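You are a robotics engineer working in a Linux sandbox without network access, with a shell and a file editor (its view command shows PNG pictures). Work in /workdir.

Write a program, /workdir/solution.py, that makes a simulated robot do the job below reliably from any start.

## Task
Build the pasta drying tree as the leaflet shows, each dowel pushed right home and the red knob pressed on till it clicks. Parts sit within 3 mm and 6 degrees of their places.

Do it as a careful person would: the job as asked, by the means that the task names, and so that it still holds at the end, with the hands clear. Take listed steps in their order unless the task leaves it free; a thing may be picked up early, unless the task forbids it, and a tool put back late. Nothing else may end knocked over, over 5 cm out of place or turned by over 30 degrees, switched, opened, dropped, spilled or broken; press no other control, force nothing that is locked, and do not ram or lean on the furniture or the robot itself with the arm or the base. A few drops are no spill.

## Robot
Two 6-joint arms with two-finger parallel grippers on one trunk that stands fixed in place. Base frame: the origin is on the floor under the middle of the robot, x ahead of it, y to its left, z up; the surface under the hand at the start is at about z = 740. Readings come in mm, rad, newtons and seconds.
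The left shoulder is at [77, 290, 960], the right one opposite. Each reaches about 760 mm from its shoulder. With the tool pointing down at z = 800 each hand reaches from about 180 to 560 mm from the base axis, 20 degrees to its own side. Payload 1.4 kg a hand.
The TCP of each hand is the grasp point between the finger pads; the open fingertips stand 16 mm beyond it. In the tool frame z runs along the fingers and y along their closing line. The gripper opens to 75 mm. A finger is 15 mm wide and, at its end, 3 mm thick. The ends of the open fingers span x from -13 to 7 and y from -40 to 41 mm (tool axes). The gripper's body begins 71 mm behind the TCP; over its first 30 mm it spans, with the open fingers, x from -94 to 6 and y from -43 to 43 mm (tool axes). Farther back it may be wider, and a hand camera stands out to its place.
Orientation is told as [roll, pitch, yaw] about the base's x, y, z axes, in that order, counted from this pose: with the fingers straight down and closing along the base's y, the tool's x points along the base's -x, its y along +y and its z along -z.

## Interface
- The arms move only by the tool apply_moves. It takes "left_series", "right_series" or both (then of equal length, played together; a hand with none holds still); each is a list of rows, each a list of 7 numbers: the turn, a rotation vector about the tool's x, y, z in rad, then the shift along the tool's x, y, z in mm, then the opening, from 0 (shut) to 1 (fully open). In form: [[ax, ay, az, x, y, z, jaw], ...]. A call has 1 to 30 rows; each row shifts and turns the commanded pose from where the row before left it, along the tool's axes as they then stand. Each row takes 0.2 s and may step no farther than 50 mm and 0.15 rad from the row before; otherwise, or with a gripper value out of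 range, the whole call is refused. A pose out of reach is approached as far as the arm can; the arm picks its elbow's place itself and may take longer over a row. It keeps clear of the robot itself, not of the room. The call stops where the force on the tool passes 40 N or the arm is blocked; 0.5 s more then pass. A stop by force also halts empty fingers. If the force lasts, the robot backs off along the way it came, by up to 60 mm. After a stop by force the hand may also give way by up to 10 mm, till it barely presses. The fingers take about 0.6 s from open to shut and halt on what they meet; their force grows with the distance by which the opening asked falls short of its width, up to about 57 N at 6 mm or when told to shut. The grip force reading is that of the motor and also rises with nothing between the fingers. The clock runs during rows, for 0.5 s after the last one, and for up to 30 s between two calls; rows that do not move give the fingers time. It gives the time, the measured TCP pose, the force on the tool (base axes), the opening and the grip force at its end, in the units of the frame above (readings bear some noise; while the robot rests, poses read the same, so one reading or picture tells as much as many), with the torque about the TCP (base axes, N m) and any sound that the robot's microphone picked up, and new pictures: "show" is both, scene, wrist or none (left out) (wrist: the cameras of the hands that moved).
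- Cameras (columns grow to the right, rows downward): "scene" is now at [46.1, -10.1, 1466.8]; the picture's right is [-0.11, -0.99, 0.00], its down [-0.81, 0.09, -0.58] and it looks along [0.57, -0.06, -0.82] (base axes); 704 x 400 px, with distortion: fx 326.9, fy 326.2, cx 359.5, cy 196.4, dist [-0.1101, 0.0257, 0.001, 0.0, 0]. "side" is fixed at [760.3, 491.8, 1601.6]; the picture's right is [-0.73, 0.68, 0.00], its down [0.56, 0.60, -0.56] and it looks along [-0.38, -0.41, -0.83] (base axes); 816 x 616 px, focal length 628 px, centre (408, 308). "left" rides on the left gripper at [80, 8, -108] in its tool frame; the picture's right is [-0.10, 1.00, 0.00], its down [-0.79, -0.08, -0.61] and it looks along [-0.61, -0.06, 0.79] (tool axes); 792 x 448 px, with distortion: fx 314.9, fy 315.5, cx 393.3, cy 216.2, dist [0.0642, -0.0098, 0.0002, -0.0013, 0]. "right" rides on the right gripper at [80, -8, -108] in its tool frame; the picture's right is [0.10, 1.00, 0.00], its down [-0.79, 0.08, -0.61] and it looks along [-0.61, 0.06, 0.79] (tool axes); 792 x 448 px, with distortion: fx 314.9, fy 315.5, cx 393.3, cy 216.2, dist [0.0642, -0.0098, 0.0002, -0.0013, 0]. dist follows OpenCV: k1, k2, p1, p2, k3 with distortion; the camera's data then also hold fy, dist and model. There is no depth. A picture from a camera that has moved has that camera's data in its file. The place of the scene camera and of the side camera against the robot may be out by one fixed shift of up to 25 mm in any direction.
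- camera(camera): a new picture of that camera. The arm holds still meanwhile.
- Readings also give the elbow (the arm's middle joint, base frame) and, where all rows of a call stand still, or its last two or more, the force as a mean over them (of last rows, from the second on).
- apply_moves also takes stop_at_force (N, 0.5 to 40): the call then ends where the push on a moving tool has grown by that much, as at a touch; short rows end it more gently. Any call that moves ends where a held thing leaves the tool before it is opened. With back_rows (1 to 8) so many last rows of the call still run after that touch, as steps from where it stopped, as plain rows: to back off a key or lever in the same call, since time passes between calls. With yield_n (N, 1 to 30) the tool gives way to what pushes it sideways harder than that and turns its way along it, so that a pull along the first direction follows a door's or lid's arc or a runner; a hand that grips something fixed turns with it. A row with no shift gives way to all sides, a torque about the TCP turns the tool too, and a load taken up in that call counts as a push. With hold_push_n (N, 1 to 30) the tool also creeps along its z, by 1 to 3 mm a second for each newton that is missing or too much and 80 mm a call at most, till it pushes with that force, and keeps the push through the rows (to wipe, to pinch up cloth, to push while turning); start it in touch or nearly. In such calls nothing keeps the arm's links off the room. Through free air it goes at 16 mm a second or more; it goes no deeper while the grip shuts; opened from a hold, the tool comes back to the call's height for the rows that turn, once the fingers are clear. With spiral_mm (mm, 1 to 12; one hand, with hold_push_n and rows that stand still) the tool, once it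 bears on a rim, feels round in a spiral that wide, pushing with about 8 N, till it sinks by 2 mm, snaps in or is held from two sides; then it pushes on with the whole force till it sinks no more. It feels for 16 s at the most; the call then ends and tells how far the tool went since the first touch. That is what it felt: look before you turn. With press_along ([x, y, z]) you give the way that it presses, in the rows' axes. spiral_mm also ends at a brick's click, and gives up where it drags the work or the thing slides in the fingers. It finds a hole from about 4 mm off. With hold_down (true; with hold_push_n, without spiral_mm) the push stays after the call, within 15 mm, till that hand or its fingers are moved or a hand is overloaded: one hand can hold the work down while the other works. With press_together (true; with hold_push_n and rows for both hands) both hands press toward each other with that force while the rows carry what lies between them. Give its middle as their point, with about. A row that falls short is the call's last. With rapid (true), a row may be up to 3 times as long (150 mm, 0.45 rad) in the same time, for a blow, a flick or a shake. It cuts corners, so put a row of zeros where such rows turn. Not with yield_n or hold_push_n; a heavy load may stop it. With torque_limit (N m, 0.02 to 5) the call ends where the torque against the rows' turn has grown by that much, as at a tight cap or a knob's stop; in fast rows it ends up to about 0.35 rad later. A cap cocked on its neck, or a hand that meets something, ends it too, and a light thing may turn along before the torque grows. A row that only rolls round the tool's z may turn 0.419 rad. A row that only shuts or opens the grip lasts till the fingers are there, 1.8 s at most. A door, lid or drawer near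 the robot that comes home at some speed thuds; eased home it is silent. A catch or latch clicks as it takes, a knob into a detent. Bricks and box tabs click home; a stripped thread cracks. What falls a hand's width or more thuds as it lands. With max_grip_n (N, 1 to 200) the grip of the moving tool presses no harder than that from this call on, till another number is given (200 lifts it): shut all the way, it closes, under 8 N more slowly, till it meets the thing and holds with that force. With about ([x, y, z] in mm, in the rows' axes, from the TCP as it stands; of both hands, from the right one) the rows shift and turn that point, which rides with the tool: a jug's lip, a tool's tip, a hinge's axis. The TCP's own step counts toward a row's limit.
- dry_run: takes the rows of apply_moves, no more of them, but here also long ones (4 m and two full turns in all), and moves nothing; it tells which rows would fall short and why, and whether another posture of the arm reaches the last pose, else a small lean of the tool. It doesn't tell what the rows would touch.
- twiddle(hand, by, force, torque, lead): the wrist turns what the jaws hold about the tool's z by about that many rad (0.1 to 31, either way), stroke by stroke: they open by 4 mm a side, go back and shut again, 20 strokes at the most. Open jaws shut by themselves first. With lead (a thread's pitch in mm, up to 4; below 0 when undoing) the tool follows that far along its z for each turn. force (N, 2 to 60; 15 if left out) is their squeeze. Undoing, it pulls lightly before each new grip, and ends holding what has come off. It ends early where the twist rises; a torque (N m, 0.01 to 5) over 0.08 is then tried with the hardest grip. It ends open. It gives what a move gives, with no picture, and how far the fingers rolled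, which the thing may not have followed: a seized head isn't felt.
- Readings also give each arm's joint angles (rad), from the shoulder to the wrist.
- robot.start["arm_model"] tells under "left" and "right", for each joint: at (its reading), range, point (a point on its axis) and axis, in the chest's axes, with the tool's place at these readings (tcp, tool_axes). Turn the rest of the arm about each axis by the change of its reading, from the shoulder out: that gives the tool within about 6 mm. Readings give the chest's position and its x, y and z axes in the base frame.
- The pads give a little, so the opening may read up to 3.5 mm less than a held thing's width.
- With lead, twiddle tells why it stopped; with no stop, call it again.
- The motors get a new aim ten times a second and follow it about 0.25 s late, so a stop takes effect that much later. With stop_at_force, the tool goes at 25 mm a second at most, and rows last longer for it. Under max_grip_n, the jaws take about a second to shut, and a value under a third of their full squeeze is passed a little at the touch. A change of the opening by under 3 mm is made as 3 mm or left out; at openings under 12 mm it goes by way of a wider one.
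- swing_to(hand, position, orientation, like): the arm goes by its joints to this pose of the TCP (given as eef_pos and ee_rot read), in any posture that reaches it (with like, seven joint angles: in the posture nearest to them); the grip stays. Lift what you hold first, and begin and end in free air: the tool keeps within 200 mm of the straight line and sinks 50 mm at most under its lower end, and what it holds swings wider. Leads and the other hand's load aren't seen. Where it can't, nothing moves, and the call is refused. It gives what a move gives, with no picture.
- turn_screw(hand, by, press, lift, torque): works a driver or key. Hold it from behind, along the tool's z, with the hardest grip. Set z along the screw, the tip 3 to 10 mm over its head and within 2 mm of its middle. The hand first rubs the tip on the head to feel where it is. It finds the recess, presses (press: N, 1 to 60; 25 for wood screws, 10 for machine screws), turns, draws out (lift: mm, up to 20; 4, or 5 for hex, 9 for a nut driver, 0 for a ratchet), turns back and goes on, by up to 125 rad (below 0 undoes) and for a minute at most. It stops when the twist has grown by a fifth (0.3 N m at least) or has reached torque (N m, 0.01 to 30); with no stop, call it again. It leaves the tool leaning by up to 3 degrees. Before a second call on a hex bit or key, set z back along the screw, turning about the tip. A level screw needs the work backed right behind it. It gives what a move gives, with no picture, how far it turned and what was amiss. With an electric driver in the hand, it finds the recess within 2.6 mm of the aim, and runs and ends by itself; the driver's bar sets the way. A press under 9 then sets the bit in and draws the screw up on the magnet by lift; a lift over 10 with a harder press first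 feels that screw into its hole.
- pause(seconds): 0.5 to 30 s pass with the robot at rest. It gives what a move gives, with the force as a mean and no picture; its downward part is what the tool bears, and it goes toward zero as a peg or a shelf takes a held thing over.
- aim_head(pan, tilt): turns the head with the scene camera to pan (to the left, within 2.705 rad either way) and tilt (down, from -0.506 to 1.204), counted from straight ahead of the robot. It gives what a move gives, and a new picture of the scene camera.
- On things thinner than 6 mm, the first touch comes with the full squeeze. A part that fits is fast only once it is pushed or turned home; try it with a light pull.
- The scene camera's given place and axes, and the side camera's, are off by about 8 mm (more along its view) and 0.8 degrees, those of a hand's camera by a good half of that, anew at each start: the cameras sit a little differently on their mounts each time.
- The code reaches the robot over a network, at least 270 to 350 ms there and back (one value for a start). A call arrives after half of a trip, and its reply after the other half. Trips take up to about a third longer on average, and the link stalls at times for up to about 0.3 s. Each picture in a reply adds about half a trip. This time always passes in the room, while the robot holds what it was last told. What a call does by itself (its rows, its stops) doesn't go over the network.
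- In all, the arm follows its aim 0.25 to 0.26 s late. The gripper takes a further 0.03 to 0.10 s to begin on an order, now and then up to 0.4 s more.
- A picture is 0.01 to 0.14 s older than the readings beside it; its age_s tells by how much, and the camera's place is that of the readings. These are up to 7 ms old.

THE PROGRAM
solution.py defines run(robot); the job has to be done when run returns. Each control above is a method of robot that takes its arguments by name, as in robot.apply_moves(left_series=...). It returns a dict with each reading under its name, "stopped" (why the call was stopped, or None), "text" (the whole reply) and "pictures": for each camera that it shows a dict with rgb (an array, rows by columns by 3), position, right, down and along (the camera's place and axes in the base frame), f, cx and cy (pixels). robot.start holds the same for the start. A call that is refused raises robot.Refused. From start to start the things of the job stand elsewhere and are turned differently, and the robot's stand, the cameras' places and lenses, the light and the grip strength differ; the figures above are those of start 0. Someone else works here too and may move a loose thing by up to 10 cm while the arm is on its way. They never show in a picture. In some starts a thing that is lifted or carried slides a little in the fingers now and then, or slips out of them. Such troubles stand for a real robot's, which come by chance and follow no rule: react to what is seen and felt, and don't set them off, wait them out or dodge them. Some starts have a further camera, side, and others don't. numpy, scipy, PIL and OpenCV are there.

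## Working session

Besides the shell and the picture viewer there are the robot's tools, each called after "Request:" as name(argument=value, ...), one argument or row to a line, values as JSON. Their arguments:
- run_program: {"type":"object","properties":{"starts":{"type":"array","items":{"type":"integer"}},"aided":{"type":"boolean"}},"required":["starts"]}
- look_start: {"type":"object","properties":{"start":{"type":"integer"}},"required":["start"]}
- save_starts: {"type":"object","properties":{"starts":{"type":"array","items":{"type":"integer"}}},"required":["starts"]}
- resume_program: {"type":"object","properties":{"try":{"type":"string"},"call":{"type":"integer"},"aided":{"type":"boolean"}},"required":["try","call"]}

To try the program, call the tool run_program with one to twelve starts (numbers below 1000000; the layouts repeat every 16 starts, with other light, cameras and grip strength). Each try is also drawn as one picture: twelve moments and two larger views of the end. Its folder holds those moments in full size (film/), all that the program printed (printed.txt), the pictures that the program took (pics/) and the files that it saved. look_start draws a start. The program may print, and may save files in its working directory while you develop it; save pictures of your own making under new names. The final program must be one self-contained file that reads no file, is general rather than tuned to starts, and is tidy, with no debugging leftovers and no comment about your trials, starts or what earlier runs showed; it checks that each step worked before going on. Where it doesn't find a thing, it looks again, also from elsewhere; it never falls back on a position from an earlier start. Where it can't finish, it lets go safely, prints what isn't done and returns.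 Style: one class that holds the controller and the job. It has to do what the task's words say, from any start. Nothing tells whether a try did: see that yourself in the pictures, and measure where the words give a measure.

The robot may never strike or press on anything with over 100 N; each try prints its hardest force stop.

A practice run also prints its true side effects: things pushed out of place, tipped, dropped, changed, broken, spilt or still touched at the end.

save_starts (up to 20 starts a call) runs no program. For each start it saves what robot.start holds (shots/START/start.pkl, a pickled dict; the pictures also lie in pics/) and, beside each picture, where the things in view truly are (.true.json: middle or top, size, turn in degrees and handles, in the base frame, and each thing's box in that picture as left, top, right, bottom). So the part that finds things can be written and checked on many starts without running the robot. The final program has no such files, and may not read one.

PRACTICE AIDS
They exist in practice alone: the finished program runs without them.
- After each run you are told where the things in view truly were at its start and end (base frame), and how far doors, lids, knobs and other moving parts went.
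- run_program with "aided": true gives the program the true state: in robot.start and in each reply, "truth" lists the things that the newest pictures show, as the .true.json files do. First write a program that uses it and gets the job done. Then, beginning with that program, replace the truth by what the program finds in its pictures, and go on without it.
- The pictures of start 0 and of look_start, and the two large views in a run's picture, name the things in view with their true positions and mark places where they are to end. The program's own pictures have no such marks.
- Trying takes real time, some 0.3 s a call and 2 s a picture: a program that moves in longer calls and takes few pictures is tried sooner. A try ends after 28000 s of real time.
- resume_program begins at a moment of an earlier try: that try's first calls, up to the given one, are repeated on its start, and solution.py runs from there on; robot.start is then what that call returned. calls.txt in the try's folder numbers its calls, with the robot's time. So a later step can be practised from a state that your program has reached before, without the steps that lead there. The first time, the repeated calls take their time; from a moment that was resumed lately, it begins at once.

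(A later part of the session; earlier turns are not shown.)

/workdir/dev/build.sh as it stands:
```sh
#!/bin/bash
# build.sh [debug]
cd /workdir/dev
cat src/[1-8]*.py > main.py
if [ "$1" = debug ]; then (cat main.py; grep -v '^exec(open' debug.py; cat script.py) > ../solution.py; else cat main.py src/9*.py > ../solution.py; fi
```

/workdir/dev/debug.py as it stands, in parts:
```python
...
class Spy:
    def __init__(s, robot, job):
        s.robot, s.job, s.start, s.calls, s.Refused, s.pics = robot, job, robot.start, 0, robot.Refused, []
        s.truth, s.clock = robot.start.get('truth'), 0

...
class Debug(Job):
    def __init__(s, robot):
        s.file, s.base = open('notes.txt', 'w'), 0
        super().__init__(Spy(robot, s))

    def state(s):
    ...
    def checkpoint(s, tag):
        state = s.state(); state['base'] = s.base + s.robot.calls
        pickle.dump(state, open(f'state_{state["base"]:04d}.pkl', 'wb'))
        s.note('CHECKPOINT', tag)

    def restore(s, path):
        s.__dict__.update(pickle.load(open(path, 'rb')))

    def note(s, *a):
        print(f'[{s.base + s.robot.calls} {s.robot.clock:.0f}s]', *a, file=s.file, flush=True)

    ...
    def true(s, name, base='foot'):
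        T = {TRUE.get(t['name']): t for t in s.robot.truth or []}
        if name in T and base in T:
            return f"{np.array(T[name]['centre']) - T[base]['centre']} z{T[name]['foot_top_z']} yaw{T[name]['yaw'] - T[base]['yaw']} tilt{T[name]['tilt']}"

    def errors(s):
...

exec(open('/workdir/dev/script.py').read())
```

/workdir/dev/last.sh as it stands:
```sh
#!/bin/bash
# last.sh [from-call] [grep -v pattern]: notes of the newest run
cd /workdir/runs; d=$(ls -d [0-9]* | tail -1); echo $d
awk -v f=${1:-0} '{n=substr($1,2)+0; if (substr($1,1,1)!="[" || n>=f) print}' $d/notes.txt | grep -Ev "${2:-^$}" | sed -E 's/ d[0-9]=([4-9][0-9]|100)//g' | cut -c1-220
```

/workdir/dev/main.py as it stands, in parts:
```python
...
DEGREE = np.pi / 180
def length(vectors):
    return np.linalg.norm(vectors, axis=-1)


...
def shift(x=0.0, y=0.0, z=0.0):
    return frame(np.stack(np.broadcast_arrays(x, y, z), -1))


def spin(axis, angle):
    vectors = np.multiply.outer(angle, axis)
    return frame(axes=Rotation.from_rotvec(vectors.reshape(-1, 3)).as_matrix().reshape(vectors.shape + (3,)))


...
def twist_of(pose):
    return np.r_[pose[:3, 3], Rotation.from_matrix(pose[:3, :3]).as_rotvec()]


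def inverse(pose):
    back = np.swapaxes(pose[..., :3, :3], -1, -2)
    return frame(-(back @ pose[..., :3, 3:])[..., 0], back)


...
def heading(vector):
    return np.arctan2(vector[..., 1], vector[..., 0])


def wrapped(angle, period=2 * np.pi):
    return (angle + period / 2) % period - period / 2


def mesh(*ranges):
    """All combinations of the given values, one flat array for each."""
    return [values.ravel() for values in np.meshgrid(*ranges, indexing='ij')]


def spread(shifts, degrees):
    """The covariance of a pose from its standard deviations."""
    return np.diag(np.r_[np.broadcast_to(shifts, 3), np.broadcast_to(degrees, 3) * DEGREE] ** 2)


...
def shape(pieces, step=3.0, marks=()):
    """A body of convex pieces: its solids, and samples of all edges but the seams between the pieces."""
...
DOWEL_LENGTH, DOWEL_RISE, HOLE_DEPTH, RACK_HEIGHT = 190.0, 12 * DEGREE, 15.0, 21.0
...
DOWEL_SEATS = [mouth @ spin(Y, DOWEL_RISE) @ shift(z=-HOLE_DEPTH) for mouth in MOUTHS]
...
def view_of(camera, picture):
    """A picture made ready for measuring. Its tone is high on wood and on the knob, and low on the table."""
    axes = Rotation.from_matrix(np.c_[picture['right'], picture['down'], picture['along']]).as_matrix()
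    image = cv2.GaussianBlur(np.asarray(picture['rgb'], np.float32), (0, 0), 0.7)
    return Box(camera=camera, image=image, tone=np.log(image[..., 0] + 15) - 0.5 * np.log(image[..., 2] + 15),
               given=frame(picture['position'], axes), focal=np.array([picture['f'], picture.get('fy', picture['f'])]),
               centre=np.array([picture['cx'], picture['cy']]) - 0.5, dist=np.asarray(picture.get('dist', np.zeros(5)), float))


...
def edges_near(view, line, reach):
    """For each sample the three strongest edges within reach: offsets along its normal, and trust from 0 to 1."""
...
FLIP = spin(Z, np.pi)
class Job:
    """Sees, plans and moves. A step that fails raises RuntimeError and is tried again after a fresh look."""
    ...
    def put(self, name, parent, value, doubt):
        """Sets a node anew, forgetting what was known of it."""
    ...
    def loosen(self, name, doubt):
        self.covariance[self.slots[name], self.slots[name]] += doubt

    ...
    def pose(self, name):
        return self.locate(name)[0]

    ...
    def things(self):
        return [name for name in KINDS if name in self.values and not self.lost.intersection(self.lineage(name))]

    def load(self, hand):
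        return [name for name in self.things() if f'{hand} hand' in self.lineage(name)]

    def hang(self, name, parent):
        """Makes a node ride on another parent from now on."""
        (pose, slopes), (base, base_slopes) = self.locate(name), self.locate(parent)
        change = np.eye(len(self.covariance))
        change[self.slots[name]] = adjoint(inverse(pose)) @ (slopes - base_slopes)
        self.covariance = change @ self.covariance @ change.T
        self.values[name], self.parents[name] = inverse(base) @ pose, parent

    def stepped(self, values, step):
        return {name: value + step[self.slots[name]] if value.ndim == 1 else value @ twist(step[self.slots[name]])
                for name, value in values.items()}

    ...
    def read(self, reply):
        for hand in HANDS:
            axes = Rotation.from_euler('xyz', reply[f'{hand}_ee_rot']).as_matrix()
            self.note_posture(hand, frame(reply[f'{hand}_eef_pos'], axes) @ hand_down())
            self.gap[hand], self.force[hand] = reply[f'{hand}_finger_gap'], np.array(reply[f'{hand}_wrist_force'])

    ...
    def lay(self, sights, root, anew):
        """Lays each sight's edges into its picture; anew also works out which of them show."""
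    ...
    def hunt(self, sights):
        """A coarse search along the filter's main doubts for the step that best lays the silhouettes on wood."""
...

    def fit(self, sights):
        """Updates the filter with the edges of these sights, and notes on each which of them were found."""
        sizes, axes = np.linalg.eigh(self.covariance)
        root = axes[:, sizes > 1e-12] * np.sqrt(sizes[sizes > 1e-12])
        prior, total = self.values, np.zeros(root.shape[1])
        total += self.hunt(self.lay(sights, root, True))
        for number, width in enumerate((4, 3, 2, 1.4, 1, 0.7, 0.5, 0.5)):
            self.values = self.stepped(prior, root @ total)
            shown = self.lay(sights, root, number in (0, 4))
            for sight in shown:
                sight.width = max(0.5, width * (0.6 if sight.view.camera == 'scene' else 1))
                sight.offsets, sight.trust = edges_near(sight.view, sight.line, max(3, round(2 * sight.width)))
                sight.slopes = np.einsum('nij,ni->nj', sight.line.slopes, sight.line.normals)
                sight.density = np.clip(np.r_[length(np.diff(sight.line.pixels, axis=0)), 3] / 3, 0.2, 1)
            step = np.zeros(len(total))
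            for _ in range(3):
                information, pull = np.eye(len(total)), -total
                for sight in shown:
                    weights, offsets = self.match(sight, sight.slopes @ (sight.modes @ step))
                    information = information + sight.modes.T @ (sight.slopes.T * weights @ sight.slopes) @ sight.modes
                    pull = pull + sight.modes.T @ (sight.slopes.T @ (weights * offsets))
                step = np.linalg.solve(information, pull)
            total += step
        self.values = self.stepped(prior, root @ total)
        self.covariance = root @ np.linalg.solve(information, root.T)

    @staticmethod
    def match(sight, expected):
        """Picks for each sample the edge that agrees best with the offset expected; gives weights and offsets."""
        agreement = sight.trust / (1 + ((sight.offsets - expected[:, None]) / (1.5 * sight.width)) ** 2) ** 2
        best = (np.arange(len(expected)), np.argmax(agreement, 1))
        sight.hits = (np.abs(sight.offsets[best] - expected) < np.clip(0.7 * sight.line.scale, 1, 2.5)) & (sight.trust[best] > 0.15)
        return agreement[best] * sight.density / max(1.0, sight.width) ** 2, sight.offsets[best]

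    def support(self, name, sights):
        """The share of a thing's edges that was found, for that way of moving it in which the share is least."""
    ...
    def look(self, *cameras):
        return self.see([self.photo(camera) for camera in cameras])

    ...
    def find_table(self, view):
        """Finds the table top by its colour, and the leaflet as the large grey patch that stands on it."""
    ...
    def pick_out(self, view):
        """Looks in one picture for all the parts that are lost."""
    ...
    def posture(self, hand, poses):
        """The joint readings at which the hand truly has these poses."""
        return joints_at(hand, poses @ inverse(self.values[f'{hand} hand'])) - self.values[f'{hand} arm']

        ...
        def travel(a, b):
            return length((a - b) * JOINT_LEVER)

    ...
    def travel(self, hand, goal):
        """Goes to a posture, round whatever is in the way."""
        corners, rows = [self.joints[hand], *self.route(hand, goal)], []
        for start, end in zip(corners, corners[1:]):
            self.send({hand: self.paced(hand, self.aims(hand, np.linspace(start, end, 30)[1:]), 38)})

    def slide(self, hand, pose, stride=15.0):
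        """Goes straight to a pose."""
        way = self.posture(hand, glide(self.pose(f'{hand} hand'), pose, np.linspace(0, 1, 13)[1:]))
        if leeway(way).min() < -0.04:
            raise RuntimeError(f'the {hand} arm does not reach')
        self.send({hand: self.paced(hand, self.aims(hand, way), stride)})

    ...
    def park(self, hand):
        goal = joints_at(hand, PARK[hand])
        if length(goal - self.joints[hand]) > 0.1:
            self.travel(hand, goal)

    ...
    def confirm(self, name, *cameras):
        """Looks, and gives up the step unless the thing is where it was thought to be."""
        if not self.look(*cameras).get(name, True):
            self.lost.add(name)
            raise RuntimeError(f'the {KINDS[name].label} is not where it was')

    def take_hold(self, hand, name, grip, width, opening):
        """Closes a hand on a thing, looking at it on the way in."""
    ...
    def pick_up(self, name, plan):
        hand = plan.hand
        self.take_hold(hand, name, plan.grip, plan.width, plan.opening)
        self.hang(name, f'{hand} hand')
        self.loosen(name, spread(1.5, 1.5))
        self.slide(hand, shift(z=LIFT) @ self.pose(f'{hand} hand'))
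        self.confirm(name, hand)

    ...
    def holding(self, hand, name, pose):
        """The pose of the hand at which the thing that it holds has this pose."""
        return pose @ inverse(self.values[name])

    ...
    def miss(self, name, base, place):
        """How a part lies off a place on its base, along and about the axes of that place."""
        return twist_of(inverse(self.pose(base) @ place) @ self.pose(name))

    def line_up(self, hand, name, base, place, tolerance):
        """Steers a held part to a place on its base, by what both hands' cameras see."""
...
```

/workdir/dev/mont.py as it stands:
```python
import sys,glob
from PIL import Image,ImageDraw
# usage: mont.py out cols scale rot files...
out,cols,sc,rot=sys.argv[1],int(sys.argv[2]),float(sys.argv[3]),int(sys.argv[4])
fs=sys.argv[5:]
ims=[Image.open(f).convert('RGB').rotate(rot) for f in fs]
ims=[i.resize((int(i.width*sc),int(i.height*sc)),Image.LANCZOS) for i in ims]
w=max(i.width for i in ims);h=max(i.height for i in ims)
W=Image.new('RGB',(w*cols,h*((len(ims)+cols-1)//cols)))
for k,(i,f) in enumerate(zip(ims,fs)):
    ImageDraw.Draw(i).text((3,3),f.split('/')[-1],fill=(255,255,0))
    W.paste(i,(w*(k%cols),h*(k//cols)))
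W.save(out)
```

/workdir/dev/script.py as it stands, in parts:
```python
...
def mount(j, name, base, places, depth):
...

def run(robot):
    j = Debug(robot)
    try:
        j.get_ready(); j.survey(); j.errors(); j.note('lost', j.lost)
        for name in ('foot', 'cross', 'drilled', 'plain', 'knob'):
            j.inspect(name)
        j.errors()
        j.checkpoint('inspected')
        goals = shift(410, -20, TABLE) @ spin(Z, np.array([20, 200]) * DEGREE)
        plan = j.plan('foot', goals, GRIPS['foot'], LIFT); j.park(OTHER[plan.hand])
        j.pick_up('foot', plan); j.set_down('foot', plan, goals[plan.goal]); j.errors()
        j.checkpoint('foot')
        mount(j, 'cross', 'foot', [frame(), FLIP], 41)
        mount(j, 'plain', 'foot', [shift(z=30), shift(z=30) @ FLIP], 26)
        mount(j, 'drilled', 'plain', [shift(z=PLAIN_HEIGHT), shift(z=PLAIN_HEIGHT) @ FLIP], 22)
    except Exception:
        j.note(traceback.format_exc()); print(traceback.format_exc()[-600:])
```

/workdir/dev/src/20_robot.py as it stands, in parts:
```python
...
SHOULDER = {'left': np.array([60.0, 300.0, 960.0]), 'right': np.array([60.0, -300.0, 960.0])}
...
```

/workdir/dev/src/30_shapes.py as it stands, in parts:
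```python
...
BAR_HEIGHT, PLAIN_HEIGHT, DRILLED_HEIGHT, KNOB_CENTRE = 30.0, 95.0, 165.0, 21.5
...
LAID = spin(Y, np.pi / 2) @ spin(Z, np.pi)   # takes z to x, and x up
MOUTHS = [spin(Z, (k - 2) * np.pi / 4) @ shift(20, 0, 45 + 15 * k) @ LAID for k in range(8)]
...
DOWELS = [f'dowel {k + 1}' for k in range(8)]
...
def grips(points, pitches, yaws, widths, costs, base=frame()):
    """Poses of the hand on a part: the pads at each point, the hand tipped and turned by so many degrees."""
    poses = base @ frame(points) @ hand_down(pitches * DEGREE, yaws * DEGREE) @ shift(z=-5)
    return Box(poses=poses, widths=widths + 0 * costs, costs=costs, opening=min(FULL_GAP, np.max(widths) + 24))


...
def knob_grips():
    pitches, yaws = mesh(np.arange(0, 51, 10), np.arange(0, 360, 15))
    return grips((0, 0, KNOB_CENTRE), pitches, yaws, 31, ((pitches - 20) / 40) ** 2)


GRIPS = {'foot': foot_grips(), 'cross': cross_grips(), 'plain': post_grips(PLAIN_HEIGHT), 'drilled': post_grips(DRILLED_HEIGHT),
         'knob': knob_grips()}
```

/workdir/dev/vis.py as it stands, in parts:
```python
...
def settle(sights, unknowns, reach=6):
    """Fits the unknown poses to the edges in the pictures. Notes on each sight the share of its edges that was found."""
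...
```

View /tmp/m.jpg

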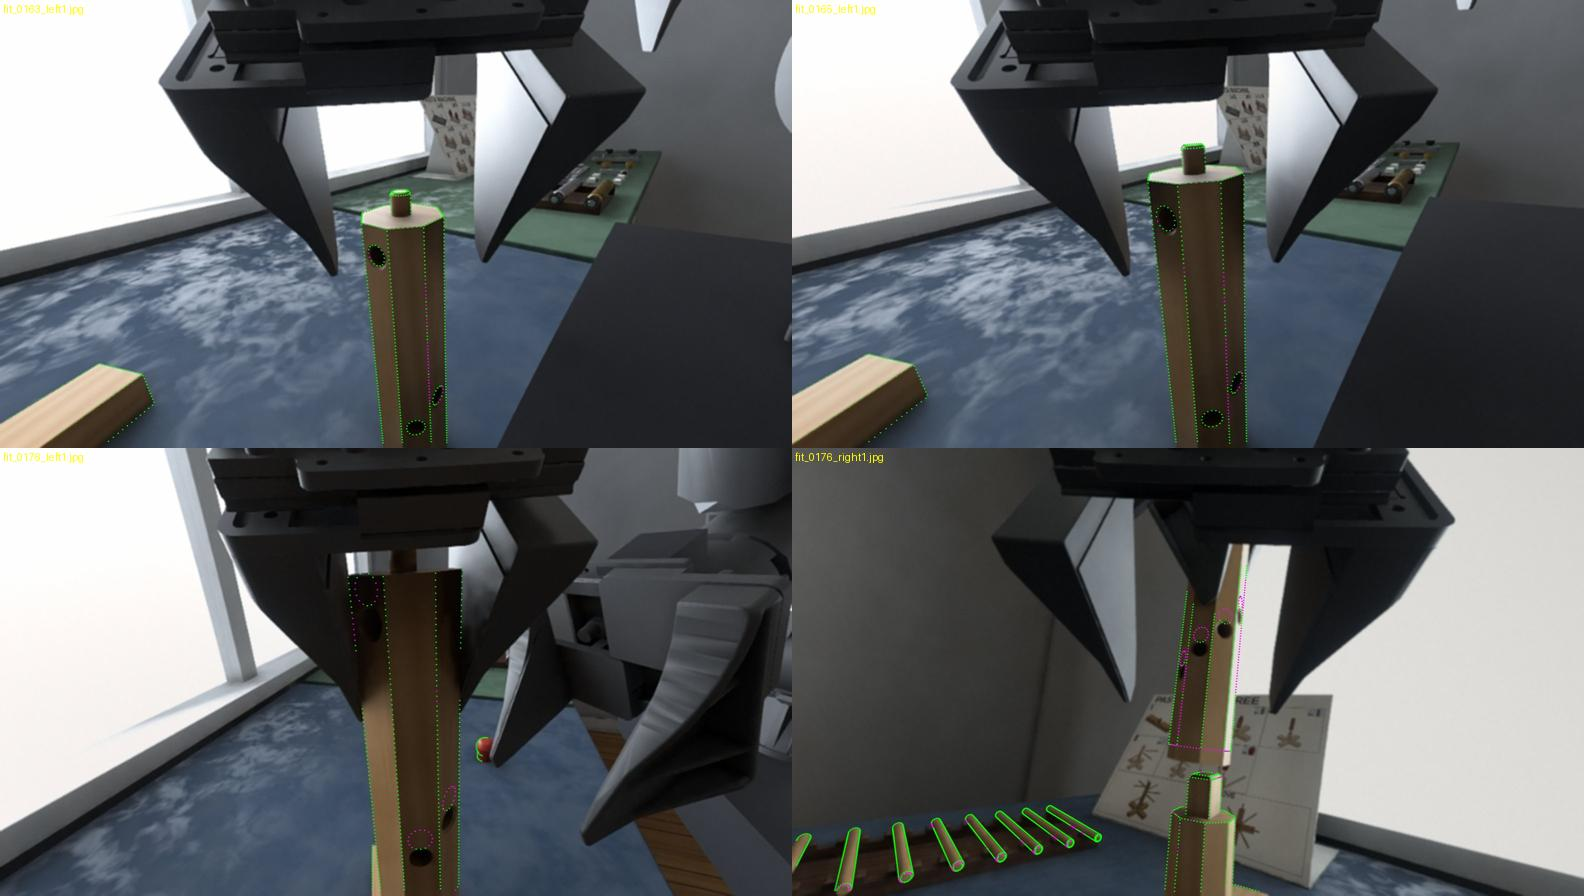

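```bash
cd /workdir/dev; wc -l t*.py; cat t4.py | head -60; ls ../shots | tr '\n' ' '
```

```text
  35 t.py
  21 t2.py
  18 t3.py
  37 t4.py
 111 total
from main import *
import pickle,re
np.set_printoptions(precision=0,suppress=True,linewidth=200)
P=pickle.load(open('/workdir/runs/010_start7/probe.pkl','rb'))
def balls(h,q):
    a=arm_at(h,q); return np.vstack([place_balls(a.tool,np.vstack([finger_balls(75),HAND_BALLS])),link_balls(a)])
B=[];A=[];free=[]
for tag,poses,text,J in P:
    m=re.search(r'\(row (\d+): ([^;]*); short by ([\d.]+) mm',text)
    if not m:
        free.append(balls('right',joints_at('right',poses[-1]))); continue
    k=int(m[1])
    if k<3 or 'meet' not in m[2]: continue
    p=poses[k].copy(); p[:3,3]-=unit(poses[k,:3,3]-poses[k-1,:3,3])*float(m[3])
    q=joints_at('right',p); b=balls('right',q)
    if 'body' in m[2]: B.append((b,q,p))
    else:
        o=balls('left',J['left']); d=length(b[:,None,:3]-o[:,:3])-b[:,3:]-o[:,3]; i,k=np.unravel_index(d.argmin(),d.shape); A.append((round(d.min()),int(i),int(k)))
print(sorted(A))
rows=[]
for b,q,p in B:
    g=np.array([gap_to_box(x[None],*ROBOT_PLATE) for x in b]); h=np.array([gap_to_box(x[None],shift(60,-300,940),np.array([45,45,60])) for x in b[:29]])
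    up=length(b[:29,None,:3]-b[29:31,:3])-b[:29,3:]-b[29:31,3]
    rows.append((round(p[2,3]),round(g.min()),int(g.argmin()),*b[g.argmin()][:3].round().astype(int).tolist(),'base',round(h.min()),int(h.argmin()),'upper',round(up.min()),round(float(q[2]),1)))
for r in sorted(rows): print(*r)
print(sorted(round(gap_to_box(b,*ROBOT_PLATE)) for b in free))
print('----')
bb=np.array([b for b,_,_ in B]); res=[]
for fx in range(140,175,5):
  for top in range(860,905,5):
    for r in (45,55,65):
      for ht in (980,1010,1040):
        g=gap_to_box(bb,shift(fx-200,0,top-25),np.array([200,420,25])); h=gap_to_box(bb[:,:29],shift(60,-300,ht-100),np.array([r,r,100]))
        up=(length(bb[:,:29,None,:3]-bb[:,None,29:31,:3])-bb[:,:29,3:]-bb[:,None,29:31,3]).min((1,2))
        m=np.minimum(np.minimum(g,h),up); res.append((np.std(m)+0.3*abs(m.max()),fx,top,r,ht,np.sort(m)))
res.sort(key=lambda r:r[0])
for r in res[:3]: print(r[1:5],r[5])
0 1 10 11 12 13 14 15 2 3 4 5 6 7 8 9 
```

```bash
cd /workdir/dev; cat t.py; cat base.py | head -40; ls ../shots/0 ../shots/0/pics; ls ../runs
```

```text
from vis import *
import pickle
np.set_printoptions(precision=4,suppress=True,linewidth=200)
R0=np.diag([-1.,1,-1])
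def ik(side,p,R):
    W=p-R@np.array([44,0,166.3]); d=W-np.array([60,300*side,960.])
    a=np.arctan2(d[1],d[0]); M=turn((0,0,-a))@R
    e=-np.arcsin(M[1,2]); g=np.arctan2(M[0,2],M[2,2])%(2*np.pi); f=np.arctan2(M[1,0],M[1,1])
    r=np.hypot(d[0],d[1])-20-74*np.sin(g); z=d[2]-74*np.cos(g)
    k=np.arccos((r*r+z*z-264**2-252.3**2)/(2*264*252.3))
    b=np.arctan2(r,z)-np.arctan2(252.3*np.sin(k),264+252.3*np.cos(k)); c=k+0.2402
    return np.array([a,b,c,g-b-c,e,f])
st=pickle.load(open('/workdir/shots/0/start.pkl','rb'))
for h in('left','right'): print(st['arm_model'][h]['range'],st['arm_model'][h]['at'])
rows=[]
for s in (0,2,7,10):
    L=pickle.load(open(f'/workdir/runs/006_start{s}/log.pkl','rb'))
    for h,side in(('left',1),('right',-1)):
        prev=None
        for e in L[1:]:
            p,R=e['cmd'][h]; qc=ik(side,p,R)
            q=ik(side,np.array(e[h+'_eef_pos']),Rotation.from_euler('xyz',e[h+'_ee_rot']).as_matrix()@R0)
            if prev is not None and np.abs(qc-prev).max()>0.02:
                rows.append(np.r_[s,side,qc-prev,qc-q,q,np.array(e[h+'_joint angles'])[[0,1,3,4,5,6]]])
            prev=qc
A=np.array(rows); print(A[:3,14:]);print(A[-3:,14:]); print(e['left_eef_pos'],e['left_ee_rot'],e['left_joint angles'])
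for s in (0,2,7,10):
  for side in(1,-1):
    B=A[(A[:,0]==s)&(A[:,1]==side)]
    out=[]
    for j in range(6):
        m=np.abs(B[:,2+j])>0.03
        X=np.c_[np.ones(m.sum()),np.sign(B[m,2+j])]; c=np.linalg.lstsq(X,B[m,8+j],rcond=None)[0]
        out.append('%5.1f %5.1f (%.1f)'%(1e3*c[0],1e3*c[1],1e3*np.std(B[m,8+j]-X@c)))
    print(s,side,len(B),' | '.join(out))
import numpy as np, cv2, pickle, json
from scipy.spatial.transform import Rotation as Rot
R0=np.diag([-1.,1,-1])
np.set_printoptions(precision=2,suppress=True,linewidth=200)
def rpy(r,p,y): return Rot.from_euler('xyz',[r,p,y]).as_matrix()@R0
class B:
    def __init__(s,robot):
        s.r=robot; s.st=robot.start; s.jaw={'left':1.,'right':1.}; s.log=[dict(robot.start,tag='start')]
        s.cmd={h:s.pose(h) for h in s.jaw}; s.tag=''; s.f=open('notes.txt','w')
    def pose(s,h): return np.array(s.st[h+'_eef_pos'],float), rpy(*s.st[h+'_ee_rot'])
    def rec(s,res):
        s.st={**s.st,**res}; s.log.append(dict(s.st,pictures=res.get('pictures',{}),cmd=dict(s.cmd),tag=s.tag)); return res
    def rows(s,p0,Ra,p1,Rb,jaw,step=40,turn=0.13):
        rv=Rot.from_matrix(Ra.T@Rb).as_rotvec()
        n=int(max(1,np.ceil(np.linalg.norm(p1-p0)/step),np.ceil(np.linalg.norm(rv)/turn)))
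        out=[];R=Ra
        for i in range(n):
            out.append(list(rv/n)+list(R.T@(p1-p0)/n)+[jaw]); R=R@Rot.from_rotvec(rv/n).as_matrix()
        return [[float(v) for v in r] for r in out]
    def go(s,h,p,R,show='none',step=40,rest=0,**k):
        p=np.array(p,float)
        p0,Ra=s.cmd[h]; s.cmd[h]=(p,R)
        rows=s.rows(p0,Ra,p,R,s.jaw[h],step)+[[0]*6+[s.jaw[h]]]*rest
        while rows:
            s.rec(s.r.apply_moves(**{h+'_series':rows[:30]},show=show if len(rows)<=30 else 'none',**k)); rows=rows[30:]
        q,Q=s.pose(h)
        print(s.tag,h,p,'err',q-p,np.degrees(Rot.from_matrix(Q@R.T).as_rotvec()),s.st['stopped'],np.array(s.st[h+'_wrist_force']),np.array(s.st[h+'_moment']),'t',s.st['clock'],file=s.f,flush=True)
    def save(s): pickle.dump(s.log,open('log.pkl','wb'))
../shots/0:
pics
start.pkl

../shots/0/pics:
000_left.json
000_left.png
000_left.true.json
000_right.json
000_right.png
000_right.true.json
000_scene.json
000_scene.png
000_scene.true.json
000_side.json
000_side.png
000_side.true.json
002_start1
003_start12
004_start12
005_start12
006_start0
006_start10
006_start2
006_start7
007_start4
008_start7
009_start7
010_start7
011_start7
```

```bash
cd /workdir/dev; python3 - <<'E'
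import re
s=open('src/50_filter.py').read()
old=s[s.index("    def fit(self, sights):"):s.index("    @staticmethod\n    def match")]
new='''    def settle(self, sights, prior, root, total, widths):
        """Draws the edges home from a first guess, trusting ever narrower bands of pixels round them."""
        for number, width in enumerate(widths):
            self.values = self.stepped(prior, root @ total)
            shown = self.lay(sights, root, number == 0)
            for sight in shown:
                sight.width = max(0.5, width * (0.6 if sight.view.camera == 'scene' else 1))
                sight.offsets, sight.trust = edges_near(sight.view, sight.line, max(3, round(2 * sight.width)))
                sight.slopes = np.einsum('nij,ni->nj', sight.line.slopes, sight.line.normals)
                sight.density = np.clip(np.r_[length(np.diff(sight.line.pixels, axis=0)), 3] / 3, 0.2, 1)
            step = np.zeros(len(total))
            for _ in range(3):
                information, pull, score = np.eye(len(total)), -total, 0.0
                for sight in shown:
                    weights, offsets = self.match(sight, sight.slopes @ (sight.modes @ step))
                    information = information + sight.modes.T @ (sight.slopes.T * weights @ sight.slopes) @ sight.modes
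                    pull = pull + sight.modes.T @ (sight.slopes.T @ (weights * offsets))
                    score += weights.sum()
                step = np.linalg.solve(information, pull)
            total = total + step
        return Box(total=total, information=information, score=score - 0.5 * total @ total)

    def fit(self, sights):
        """Updates the filter with the edges of these sights, and notes on each which of them were found."""
        sizes, axes = np.linalg.eigh(self.covariance)
        root = axes[:, sizes > 1e-12] * np.sqrt(sizes[sizes > 1e-12])
        prior, still = self.values, np.zeros(root.shape[1])
        guesses = [still, still + self.hunt(self.lay(sights, root, True))]
        best = max((self.settle(sights, prior, root, guess, (4, 3, 2, 1.4, 1)) for guess in guesses), key=lambda fit: fit.score)
        best = self.settle(sights, prior, root, best.total, (1, 0.7, 0.5, 0.5))
        self.values = self.stepped(prior, root @ best.total)
        self.covariance = root @ np.linalg.solve(best.information, root.T)

'''
s=s.replace(old,new); open('src/50_filter.py','w').write(s)
E
cat > survey_test.py <<'E'
import sys,json,pickle,time
from main import *
np.set_printoptions(precision=0,suppress=True,linewidth=200)
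TRUE = {'pegged foot bar': 'foot', 'cross bar': 'cross', 'plain post': 'plain', 'drilled post': 'drilled', 'top knob': 'knob'}
for s in (map(int,sys.argv[1:]) if sys.argv[1:] else range(16)):
    st=pickle.load(open(f'/workdir/shots/{s}/start.pkl','rb')); T=json.load(open(f'/workdir/shots/{s}/pics/000_scene.true.json'))
    T=T if isinstance(T,list) else T.get('things',T)
    t=time.time(); j=Job(Box(start=st)); v=view_of('scene',st['pictures']['scene']); j.values['neck']=v.given
    j.find_table(v); j.pick_out(v); out=[]
    for x in T:
        n=TRUE.get(x['name'])
        if n in j.things():
            e=length((j.pose(n)[:2,3]-x['centre'][:2]))
            if e>35: out.append(f'{n} off {e:.0f}')
    print(s,'lost',sorted(j.lost),out,f'{time.time()-t:.0f}s')
E
./build.sh debug; python3 survey_test.py > /tmp/a.txt; sed -i 's/tone=np.log(image\[..., 0\] + 15) - 0.5 \* np.log(image\[..., 2\] + 15),/tone=red - blue + 0.5 * np.minimum(blue, 4.3),/; s/^    return Box(camera=camera, image=image, /    red, _, blue = np.moveaxis(np.log(image + 15), -1, 0)\n&/' src/40_pictures.py; ./build.sh debug; python3 survey_test.py > /tmp/b.txt; paste -d'|' /tmp/a.txt /tmp/b.txt | cut -c1-230
```

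```text
0 lost ['dowel 4', 'dowel 5', 'dowel 6', 'dowel 7', 'dowel 8', 'drilled', 'rack'] [] 2s|0 lost ['dowel 4', 'dowel 5', 'dowel 6', 'dowel 7', 'dowel 8', 'plain', 'rack'] ['drilled off 152'] 2s
1 lost ['cross', 'drilled'] [] 7s|1 lost ['cross', 'drilled'] [] 6s
2 lost ['cross', 'dowel 1', 'dowel 2', 'dowel 5', 'dowel 6', 'dowel 7', 'dowel 8', 'drilled', 'foot', 'plain', 'rack'] [] 2s|2 lost ['cross', 'dowel 1', 'dowel 2', 'dowel 5', 'dowel 6', 'dowel 7', 'dowel 8', 'foot', 'rack'] [] 2s
3 lost ['cross', 'drilled'] [] 6s|3 lost ['drilled'] ['foot off 129', 'cross off 114'] 6s
4 lost [] [] 9s|4 lost [] [] 8s
5 lost ['cross', 'dowel 7', 'dowel 8', 'drilled', 'rack'] ['foot off 422'] 5s|5 lost ['cross', 'dowel 6', 'dowel 7', 'dowel 8', 'plain', 'rack'] ['foot off 421', 'drilled off 233'] 4s
6 lost ['cross', 'drilled', 'plain'] [] 6s|6 lost ['cross', 'drilled', 'plain'] [] 5s
7 lost ['dowel 1', 'dowel 2', 'dowel 3', 'dowel 6', 'rack'] [] 3s|7 lost ['dowel 1', 'dowel 2', 'dowel 3', 'dowel 6', 'dowel 7', 'dowel 8', 'rack'] [] 2s
8 lost [] [] 13s|8 lost [] [] 11s
9 lost ['cross', 'drilled', 'plain'] [] 4s|9 lost ['cross', 'drilled', 'plain'] [] 4s
10 lost ['cross'] ['foot off 39', 'knob off 44'] 6s|10 lost ['cross'] ['foot off 39', 'knob off 37'] 5s
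11 lost ['dowel 6', 'dowel 7', 'dowel 8', 'knob', 'rack'] ['foot off 709'] 4s|11 lost ['cross', 'dowel 6', 'dowel 7', 'dowel 8', 'knob', 'rack'] ['foot off 277'] 4s
12 lost ['cross', 'dowel 7', 'dowel 8', 'rack'] [] 4s|12 lost ['cross'] [] 4s
13 lost [] [] 4s|13 lost [] [] 5s
14 lost ['drilled', 'knob', 'plain'] [] 4s|14 lost ['drilled', 'knob', 'plain'] [] 4s
15 lost ['dowel 8', 'foot', 'knob', 'rack'] ['cross off 484', 'plain off 232'] 5s|15 lost ['dowel 7', 'dowel 8', 'foot', 'knob', 'rack'] ['cross off 485', 'plain off 234'] 5s
```

```bash
cd /workdir/dev; python3 - <<'E'
s=open('src/30_shapes.py').read()
s=s.replace('''GRIPS = {''','''def dowel_grips():
    places, pitches = mesh((110, 125, 140), np.arange(20, 51, 5))
    return grips(np.outer(places, X), pitches, 180, 10, ((pitches - 50) / 20) ** 2 + ((places - 125) / 30) ** 2, inverse(LAID) @ shift(z=2))


def steadying_grips(hole):
    """Grips on the drilled post that leave a hole free and back it with a finger."""
    heights, pitches = mesh(MOUTHS[hole][2, 3] + np.array([-40, -32, 24, 32, 40]), np.arange(20, 61, 8))
    heights, pitches = heights[heights < DRILLED_HEIGHT - 5], pitches[heights < DRILLED_HEIGHT - 5]
    costs = ((pitches - 40) / 30) ** 2 + np.abs(heights - MOUTHS[hole][2, 3] - 24) / 50
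    return grips(np.outer(heights, Z), pitches, heading(MOUTHS[hole][:3, 2]) / DEGREE - 90, 40, costs)


GRIPS = {''').replace("'knob': knob_grips()}","'knob': knob_grips(), **dict.fromkeys(DOWELS, dowel_grips())}")
open('src/30_shapes.py','w').write(s)
E
python3 - <<'E'
s=open('/workdir/dev/script_mount.py').read()
head=s[:s.index('def run(robot)')]
open('/workdir/dev/script.py','w').write(head+'''
def run(robot):
    j = Debug(robot)
    try:
        j.restore('/workdir/runs/011_start7/state_0157.pkl')
        mount(j, 'drilled', 'plain', [shift(z=PLAIN_HEIGHT), shift(z=PLAIN_HEIGHT) @ FLIP], 22)
        j.errors()
        j.note([t for t in j.robot.truth if 'dowel' in t['name']][:2])
    except Exception:
        j.note(traceback.format_exc()); print(traceback.format_exc()[-600:])
''')
E
./build.sh debug
```

```text
(no output)
```

Request:
resume_program(
  try="011_start7",
  call=157,
  aided=true,
)

```text
start 7: the program crashed; ended at 276 s after 0 calls; force stops 0; side effects: none; picture: runs/012_start7/film.png
truly, at the start (base frame, mm): pegged foot bar middle [445.0, 172.0, 768.0], turned -161.0 degrees; cross bar middle [511.0, -222.0, 755.0], turned -117.0 degrees; plain post middle [289.0, 24.0, 800.0], turned -126.0 degrees; drilled post middle [236.0, -247.0, 828.0], turned -137.0 degrees; dowel middle [233.0, 371.0, 761.0], turned -94.0 degrees; dowel middle [272.0, 368.0, 761.0], turned -94.0 degrees; dowel middle [312.0, 366.0, 761.0], turned -94.0 degrees; dowel middle [352.0, 363.0, 761.0], turned -94.0 degrees; dowel middle [392.0, 360.0, 761.0], turned -94.0 degrees; dowel middle [432.0, 358.0, 761.0], turned -94.0 degrees; dowel middle [472.0, 355.0, 761.0], turned -94.0 degrees; dowel middle [512.0, 353.0, 761.0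], turned -94.0 degrees; top knob middle [360.0, -371.0, 758.0], turned 38.0 degrees; dowel rest middle [372.0, 362.0, 751.0], turned -94.0 degrees
truly, at the end (base frame, mm): pegged foot bar middle [405.0, -14.0, 768.0], turned -159.0 degrees; cross bar middle [405.0, -14.0, 755.0], turned 20.0 degrees; plain post middle [405.0, -14.0, 830.0], turned -159.0 degrees; drilled post middle [236.0, -247.0, 828.0], turned -137.0 degrees; dowel middle [233.0, 371.0, 761.0], turned -94.0 degrees; dowel middle [272.0, 368.0, 761.0], turned -94.0 degrees; dowel middle [312.0, 366.0, 761.0], turned -94.0 degrees; dowel middle [352.0, 363.0, 761.0], turned -94.0 degrees; dowel middle [392.0, 360.0, 761.0], turned -94.0 degrees; dowel middle [432.0, 358.0, 761.0], turned -94.0 degrees; dowel middle [472.0, 355.0, 761.0], turned -94.0 degrees; dowel middle [512.0, 353.0, 761.0], turned -94.0 degrees; top knob middle [360.0, -371.0, 758.0], turned 38.0 degrees; dowel rest middle [372.0, 362.0, 751.0], turned -94.0 degrees; leaflet middle [726.0, 240.0, 873.0], turned -82.0 degrees
Traceback (most recent call last):
  File "solution.py", line 1333, in run
    j = Debug(robot)
  File "solution.py", line 1239, in __init__
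    super().__init__(Spy(robot, s))
    ~~~~~~~~~~~~~~~~^^^^^^^^^^^^^^^
  File "solution.py", line 546, in __init__
    given = view_of(hand, robot.start['pictures'][hand]).given
                          ~~~~~~~~~~~~~~~~~~~~~~~^^^^^^
KeyError: 'left'
```

```bash
cd /workdir/dev; ./last.sh
```

```text
012_start7
```

```bash
cd /workdir/dev; python3 - <<'E'
s=open('debug.py').read()
s=s.replace('''    def __init__(s, robot):
        s.file, s.base = open('notes.txt', 'w'), 0
        super().__init__(Spy(robot, s))
''','''    def __init__(s, robot, path=None):
        s.file, s.base = open('notes.txt', 'w'), 0
        if path:
            s.robot = Spy(robot, s); s.restore('/workdir/runs/' + path)
        else:
            super().__init__(Spy(robot, s))
''')
open('debug.py','w').write(s)
s=open('script.py').read()
s=s.replace("j = Debug(robot)","j = Debug(robot, '011_start7/state_0157.pkl')").replace("        j.restore('/workdir/runs/011_start7/state_0157.pkl')\n","")
open('script.py','w').write(s)
E
./build.sh debug
```

```text
(no output)
```

Request:
resume_program(
  try="011_start7",
  call=157,
  aided=true,
)

```text
start 7: the program ran to its end; ended at 388 s after 71 calls; force stops 0; side effects: none; picture: runs/013_start7/film.png
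truly, at the start (base frame, mm): pegged foot bar middle [445.0, 172.0, 768.0], turned -161.0 degrees; cross bar middle [511.0, -222.0, 755.0], turned -117.0 degrees; plain post middle [289.0, 24.0, 800.0], turned -126.0 degrees; drilled post middle [236.0, -247.0, 828.0], turned -137.0 degrees; dowel middle [233.0, 371.0, 761.0], turned -94.0 degrees; dowel middle [272.0, 368.0, 761.0], turned -94.0 degrees; dowel middle [312.0, 366.0, 761.0], turned -94.0 degrees; dowel middle [352.0, 363.0, 761.0], turned -94.0 degrees; dowel middle [392.0, 360.0, 761.0], turned -94.0 degrees; dowel middle [432.0, 358.0, 761.0], turned -94.0 degrees; dowel middle [472.0, 355.0, 761.0], turned -94.0 degrees; dowel middle [512.0, 353.0, 761.0], turned -94.0 degrees; top knob middle [360.0, -371.0, 758.0], turned 38.0 degrees; dowel rest middle [372.0, 362.0, 751.0], turned -94.0 degrees
truly, at the end (base frame, mm): pegged foot bar middle [405.0, -14.0, 768.0], turned -159.0 degrees; cross bar middle [405.0, -14.0, 755.0], turned 20.0 degrees; plain post middle [405.0, -14.0, 831.0], turned -159.0 degrees; drilled post middle [405.0, -14.0, 954.0], turned -159.0 degrees; dowel middle [233.0, 371.0, 761.0], turned -94.0 degrees; dowel middle [272.0, 368.0, 761.0], turned -94.0 degrees; dowel middle [312.0, 366.0, 761.0], turned -94.0 degrees; dowel middle [352.0, 363.0, 761.0], turned -94.0 degrees; dowel middle [392.0, 360.0, 761.0], turned -94.0 degrees; dowel middle [432.0, 358.0, 761.0], turned -94.0 degrees; dowel middle [472.0, 355.0, 761.0], turned -94.0 degrees; dowel middle [512.0, 353.0, 761.0], turned -94.0 degrees; top knob middle [360.0, -371.0, 758.0], turned 38.0 degrees; leaflet middle [726.0, 240.0, 873.0], turned -82.0 degrees
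```

```bash
cd /workdir/dev; ./last.sh
```

```text
013_start7
[157 0s] PLAN drilled left 0.8201873178403432 [ -0.    -2.65 121.24] [ 0.    0.53 -0.85]
[163 294s] see l cross=100 drilled=86 
[165 297s] see l cross=100 drilled=75 
[172 307s] see l cross=100 drilled=84 
[172 307s] gap 39.7 [ 3.3  -0.02  2.12  0.   -0.    0.  ]
[177 318s] see lr cross=100 drilled=68 foot=88 plain=74 
[183 326s] see lr cross=100 drilled=66 foot=89 knob=90 plain=74 
[183 326s] miss drilled [-0.53 -2.04 -0.37] [-0.01  0.09  0.3 ]
[189 333s] see lr cross=100 drilled=63 foot=88 knob=91 plain=74 
[189 333s] miss drilled [ 0.3  -0.88 -0.55] [-0.15 -0.06  0.16]
[194 338s] see lr cross=100 drilled=62 foot=86 knob=88 plain=74 
[194 338s] miss drilled [-0.97 -0.88  0.33] [-0.07  0.16  0.19]
[200 345s] see lr cross=100 drilled=62 foot=86 knob=87 plain=73 
[200 345s] miss drilled [ 1.01 -0.54 -0.06] [-0.09 -0.05 -0.13]
[203 348s] see lr cross=100 drilled=65 foot=86 knob=91 plain=74 
[203 348s] miss drilled [ 0.69 -0.13  0.08] [-0.02 -0.15  0.1 ]
[209 355s] see lr cross=100 drilled=62 foot=80 knob=69 plain=74 
[209 355s] miss drilled [-0.55 -0.87 -0.79] [-0.08  0.17  0.02]
[209 355s] CHECKPOINT lined up drilled
[210 359s] to 18 [ 1.5  0.1 -1.1]
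[210 359s] miss drilled [-0.13 -0.51 17.78] [-0.19 -0.01  0.34]
[211 361s] to 10 [ 3.6 -1.8  0.1]
[211 361s] miss drilled [-0.39 -0.22  9.66] [-0.18 -0.01  0.23]
[212 363s] to 2 [ 3.2 -2.5  1.3]
[212 363s] miss drilled [-0.88 -0.07  1.64] [-0.23 -0.02  0.23]
[213 365s] to -3 [ 0.2 -0.3  0.3]
[213 365s] miss drilled [-0.45  0.72 -0.31] [0.07 0.07 0.06]
[215 365s] see lr cross=100 drilled=76 foot=84 knob=97 plain=98 
[215 365s] miss drilled [-0.21  0.22 -0.59] [-0.1   0.18 -0.02]
[215 365s] [  0.  -1. 186.] z[865.0, 1042.0] yaw0.0 tilt0
[215 365s] miss drilled [-0.21  0.22 -0.59] [-0.1   0.18 -0.02]
[216 368s] force 4 [-1.8  1.6  0.8]
[216 368s] miss drilled [-0.42 -1.08 -1.43] [-0.33  0.23  0.02]
[217 370s] force 8 [ 1.5 -0.3  8. ]
[217 370s] miss drilled [-0.4  -1.59 -1.83] [-0.33  0.18  0.1 ]
[218 372s] force 12 [ 0.8 -1.3 12.1]
[218 372s] miss drilled [-0.8  -2.45 -2.46] [-0.5   0.18  0.22]
[219 374s] force 16 [-0.8  2.3 13.3]
[219 374s] miss drilled [-0.88 -5.13 -3.74] [-0.9  -0.06  0.25]
[220 376s] force 20 [ 1.2  0.4 19.6]
[220 376s] miss drilled [ 0.13 -5.45 -5.26] [-1.07 -0.02  0.22]
[221 378s] force 25 [-0.4  2.1 23.2]
[221 378s] miss drilled [  1.85  -7.69 -11.66] [-1.69 -0.37  0.2 ]
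[224 382s] see lr cross=100 drilled=72 foot=84 knob=89 plain=68 
[224 382s] miss drilled [-0.08  0.27 -0.73] [0.26 0.15 0.13]
[224 382s] [ -1.   0. 186.] z[865.0, 1042.0] yaw0.0 tilt0
[228 387s] see lr cross=100 drilled=63 foot=86 knob=100 plain=68 
[228 387s] miss drilled [-0.02  0.23 -0.84] [ 0.14 -0.19  0.14]
[228 387s] [  0.   0. 186.] z[865.0, 1042.0] yaw0.0 tilt0
[228 387s] CHECKPOINT mounted drilled
[228 387s] errors foot [ 7.07 -7.32 -0.05] -1.0 tilt0 | cross [ 7.31 -7.05 -0.23] -0.2 tilt0 | plain [ 6.8  -7.39 -0.08] -1.0 tilt0 | drilled [ 7.08 -7.52 -0.93] -0.9 tilt0 | knob [ 2.83 -7.34  0.69] -39.2 tilt0
[228 387s] [{'name': 'dowel', 'centre': [233.0, 371.0, 761.0], 'size': [190.0, 10.0, 10.0], 'yaw': -94.0, 'tilt': 0, 'foot_top_z': [756.0, 766.0]}, {'name': 'dowel', 'centre': [272.0, 368.0, 761.0], 'size': [190.0, 10.0,
```

```bash
cd /workdir/runs/013_start7; python3 ../../dev/mont.py /tmp/m.jpg 2 0.45 0 fit_0215_left1.jpg fit_0224_left1.jpg fit_0215_right1.jpg fit_0224_right1.jpg
```

```text
(no output)
```

View /tmp/m.jpg

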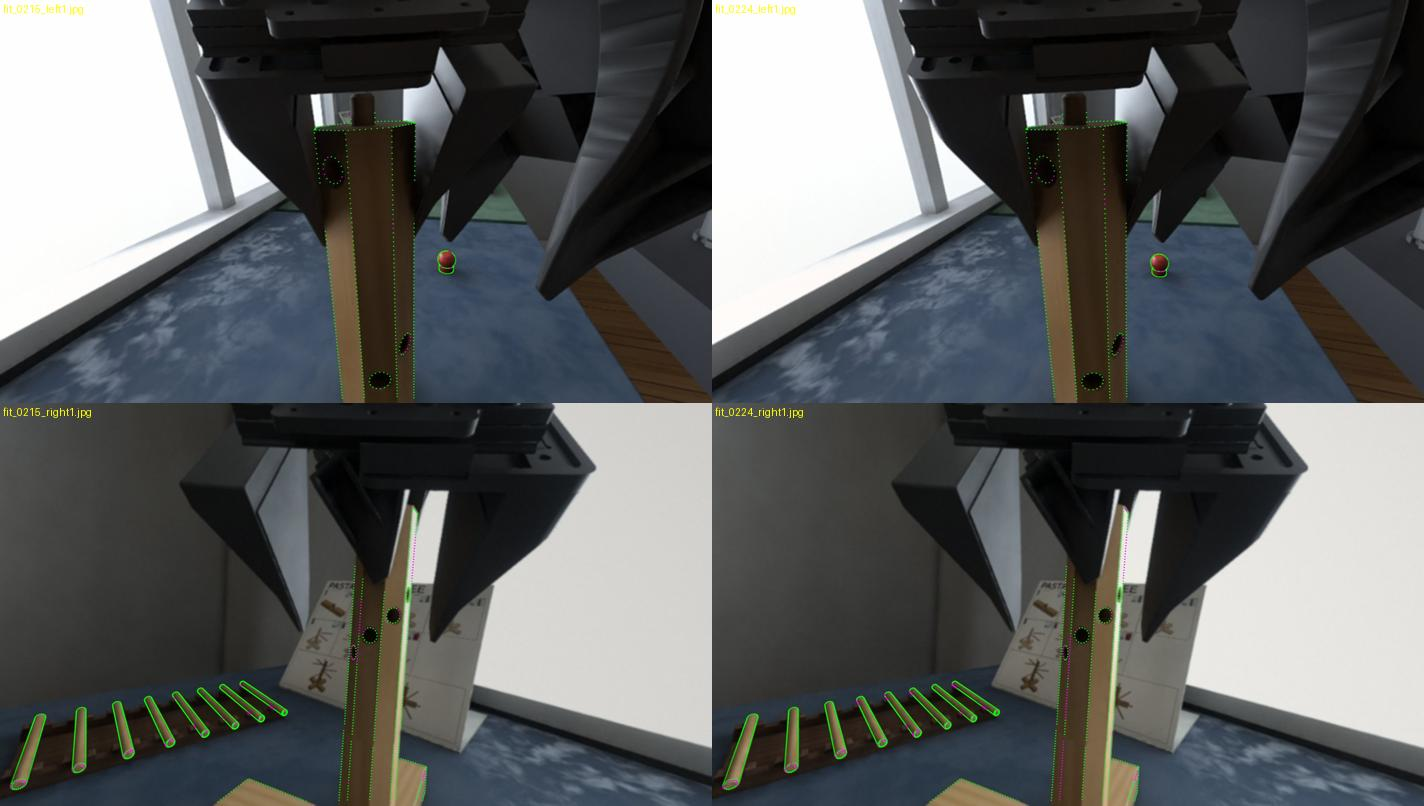

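```bash
cd /workdir/dev; tail -2 ../runs/013_start7/calls.txt; cat > script.py <<'E'
KEEP = False
def dowel_truth(j):
    T = {t['name']: t for t in j.robot.truth}
    p = T.get('drilled post')
    if p:
        j.note('TRUE post', p['centre'], p['yaw'], p['tilt'], [(np.array(t['centre']) - p['centre'], t['yaw'], t['tilt'], t['foot_top_z']) for t in j.robot.truth if t['name'] == 'dowel' and t['centre'][2] > 800])

def steady(j, hole, azimuth):
    now = j.pose('drilled')
    turn = wrapped(azimuth - heading((now @ MOUTHS[hole])[:3, 2]))
    plan = j.plan('drilled', [now @ spin(Z, turn)], steadying_grips(hole), 0, ['right'])
    j.note('STEADY', np.degrees(turn), plan.cost, plan.grip[:3, 3], plan.grip[:3, 2])
    j.take_hold('right', 'drilled', plan.grip, plan.width, plan.opening)
    j.hang('drilled', 'right hand'); j.loosen('drilled', spread(1.5, 1.5))
    j.confirm('drilled', 'right'); dowel_truth(j)
    j.slide('right', j.holding('right', 'drilled', now @ spin(Z, turn)), 15)
    j.loosen('drilled', spread(0.5, 0.5)); j.loosen('plain', spread(0.2, (0.3, 0.3, 1.5))); j.loosen('foot', spread(0.2, (0.3, 0.3, 1.5)))
    j.confirm('drilled', 'right'); dowel_truth(j)
    j.note('turned', twist_of(inverse(now @ spin(Z, turn)) @ j.pose('drilled')) * (1, 1, 1, 57, 57, 57), j.force['right'])
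    return plan

def run(robot):
    j = Debug(robot, '013_start7/state_0228.pkl')
    try:
        j.hang('drilled', None); j.hang('plain', 'drilled'); j.hang('foot', 'plain')
        j.park('left')
        azimuth = heading(SHOULDER['left'] - j.pose('drilled')[:3, 3])
        steady(j, 0, azimuth)
        name = min(DOWELS, key=lambda n: abs(j.pose(n)[0, 3] - 400))
        if j.pose(name)[1, 2] < 0:
            j.values[name] = j.values[name] @ shift(z=DOWEL_LENGTH) @ spin(X, np.pi); j.put(name, None, j.values[name], spread(3, 1))
        seat = j.pose('drilled') @ DOWEL_SEATS[0]
        plan = j.plan(name, [seat @ shift(z=HOLE_DEPTH)], GRIPS[name], 0, ['left'])
        j.note('PLAN', name, plan.cost, plan.grip[:3, 3], plan.grip[:3, 2])
        j.pick_up(name, plan); j.note('gap', j.gap['left'], twist_of(inverse(plan.grip) @ inverse(j.values[name])) * (1, 1, 1, 57, 57, 57))
        j.checkpoint('picked')
        j.travel('left', j.posture('left', j.holding('left', name, j.pose('drilled') @ DOWEL_SEATS[0] @ shift(z=HOLE_DEPTH + 30))))
        j.look('left', 'right', 'scene'); j.miss(name, 'drilled', DOWEL_SEATS[0]); dowel_truth(j)
        j.line_up('left', name, 'drilled', DOWEL_SEATS[0] @ shift(z=HOLE_DEPTH + 4), 0.7)
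        j.look('left', 'right', 'scene'); j.miss(name, 'drilled', DOWEL_SEATS[0]); dowel_truth(j)
        j.checkpoint('lined up')
    except Exception:
        j.note(traceback.format_exc()); print(traceback.format_exc()[-600:])
E
./build.sh debug
```

```text
227 387.4 s camera
228 388.0 s camera
```

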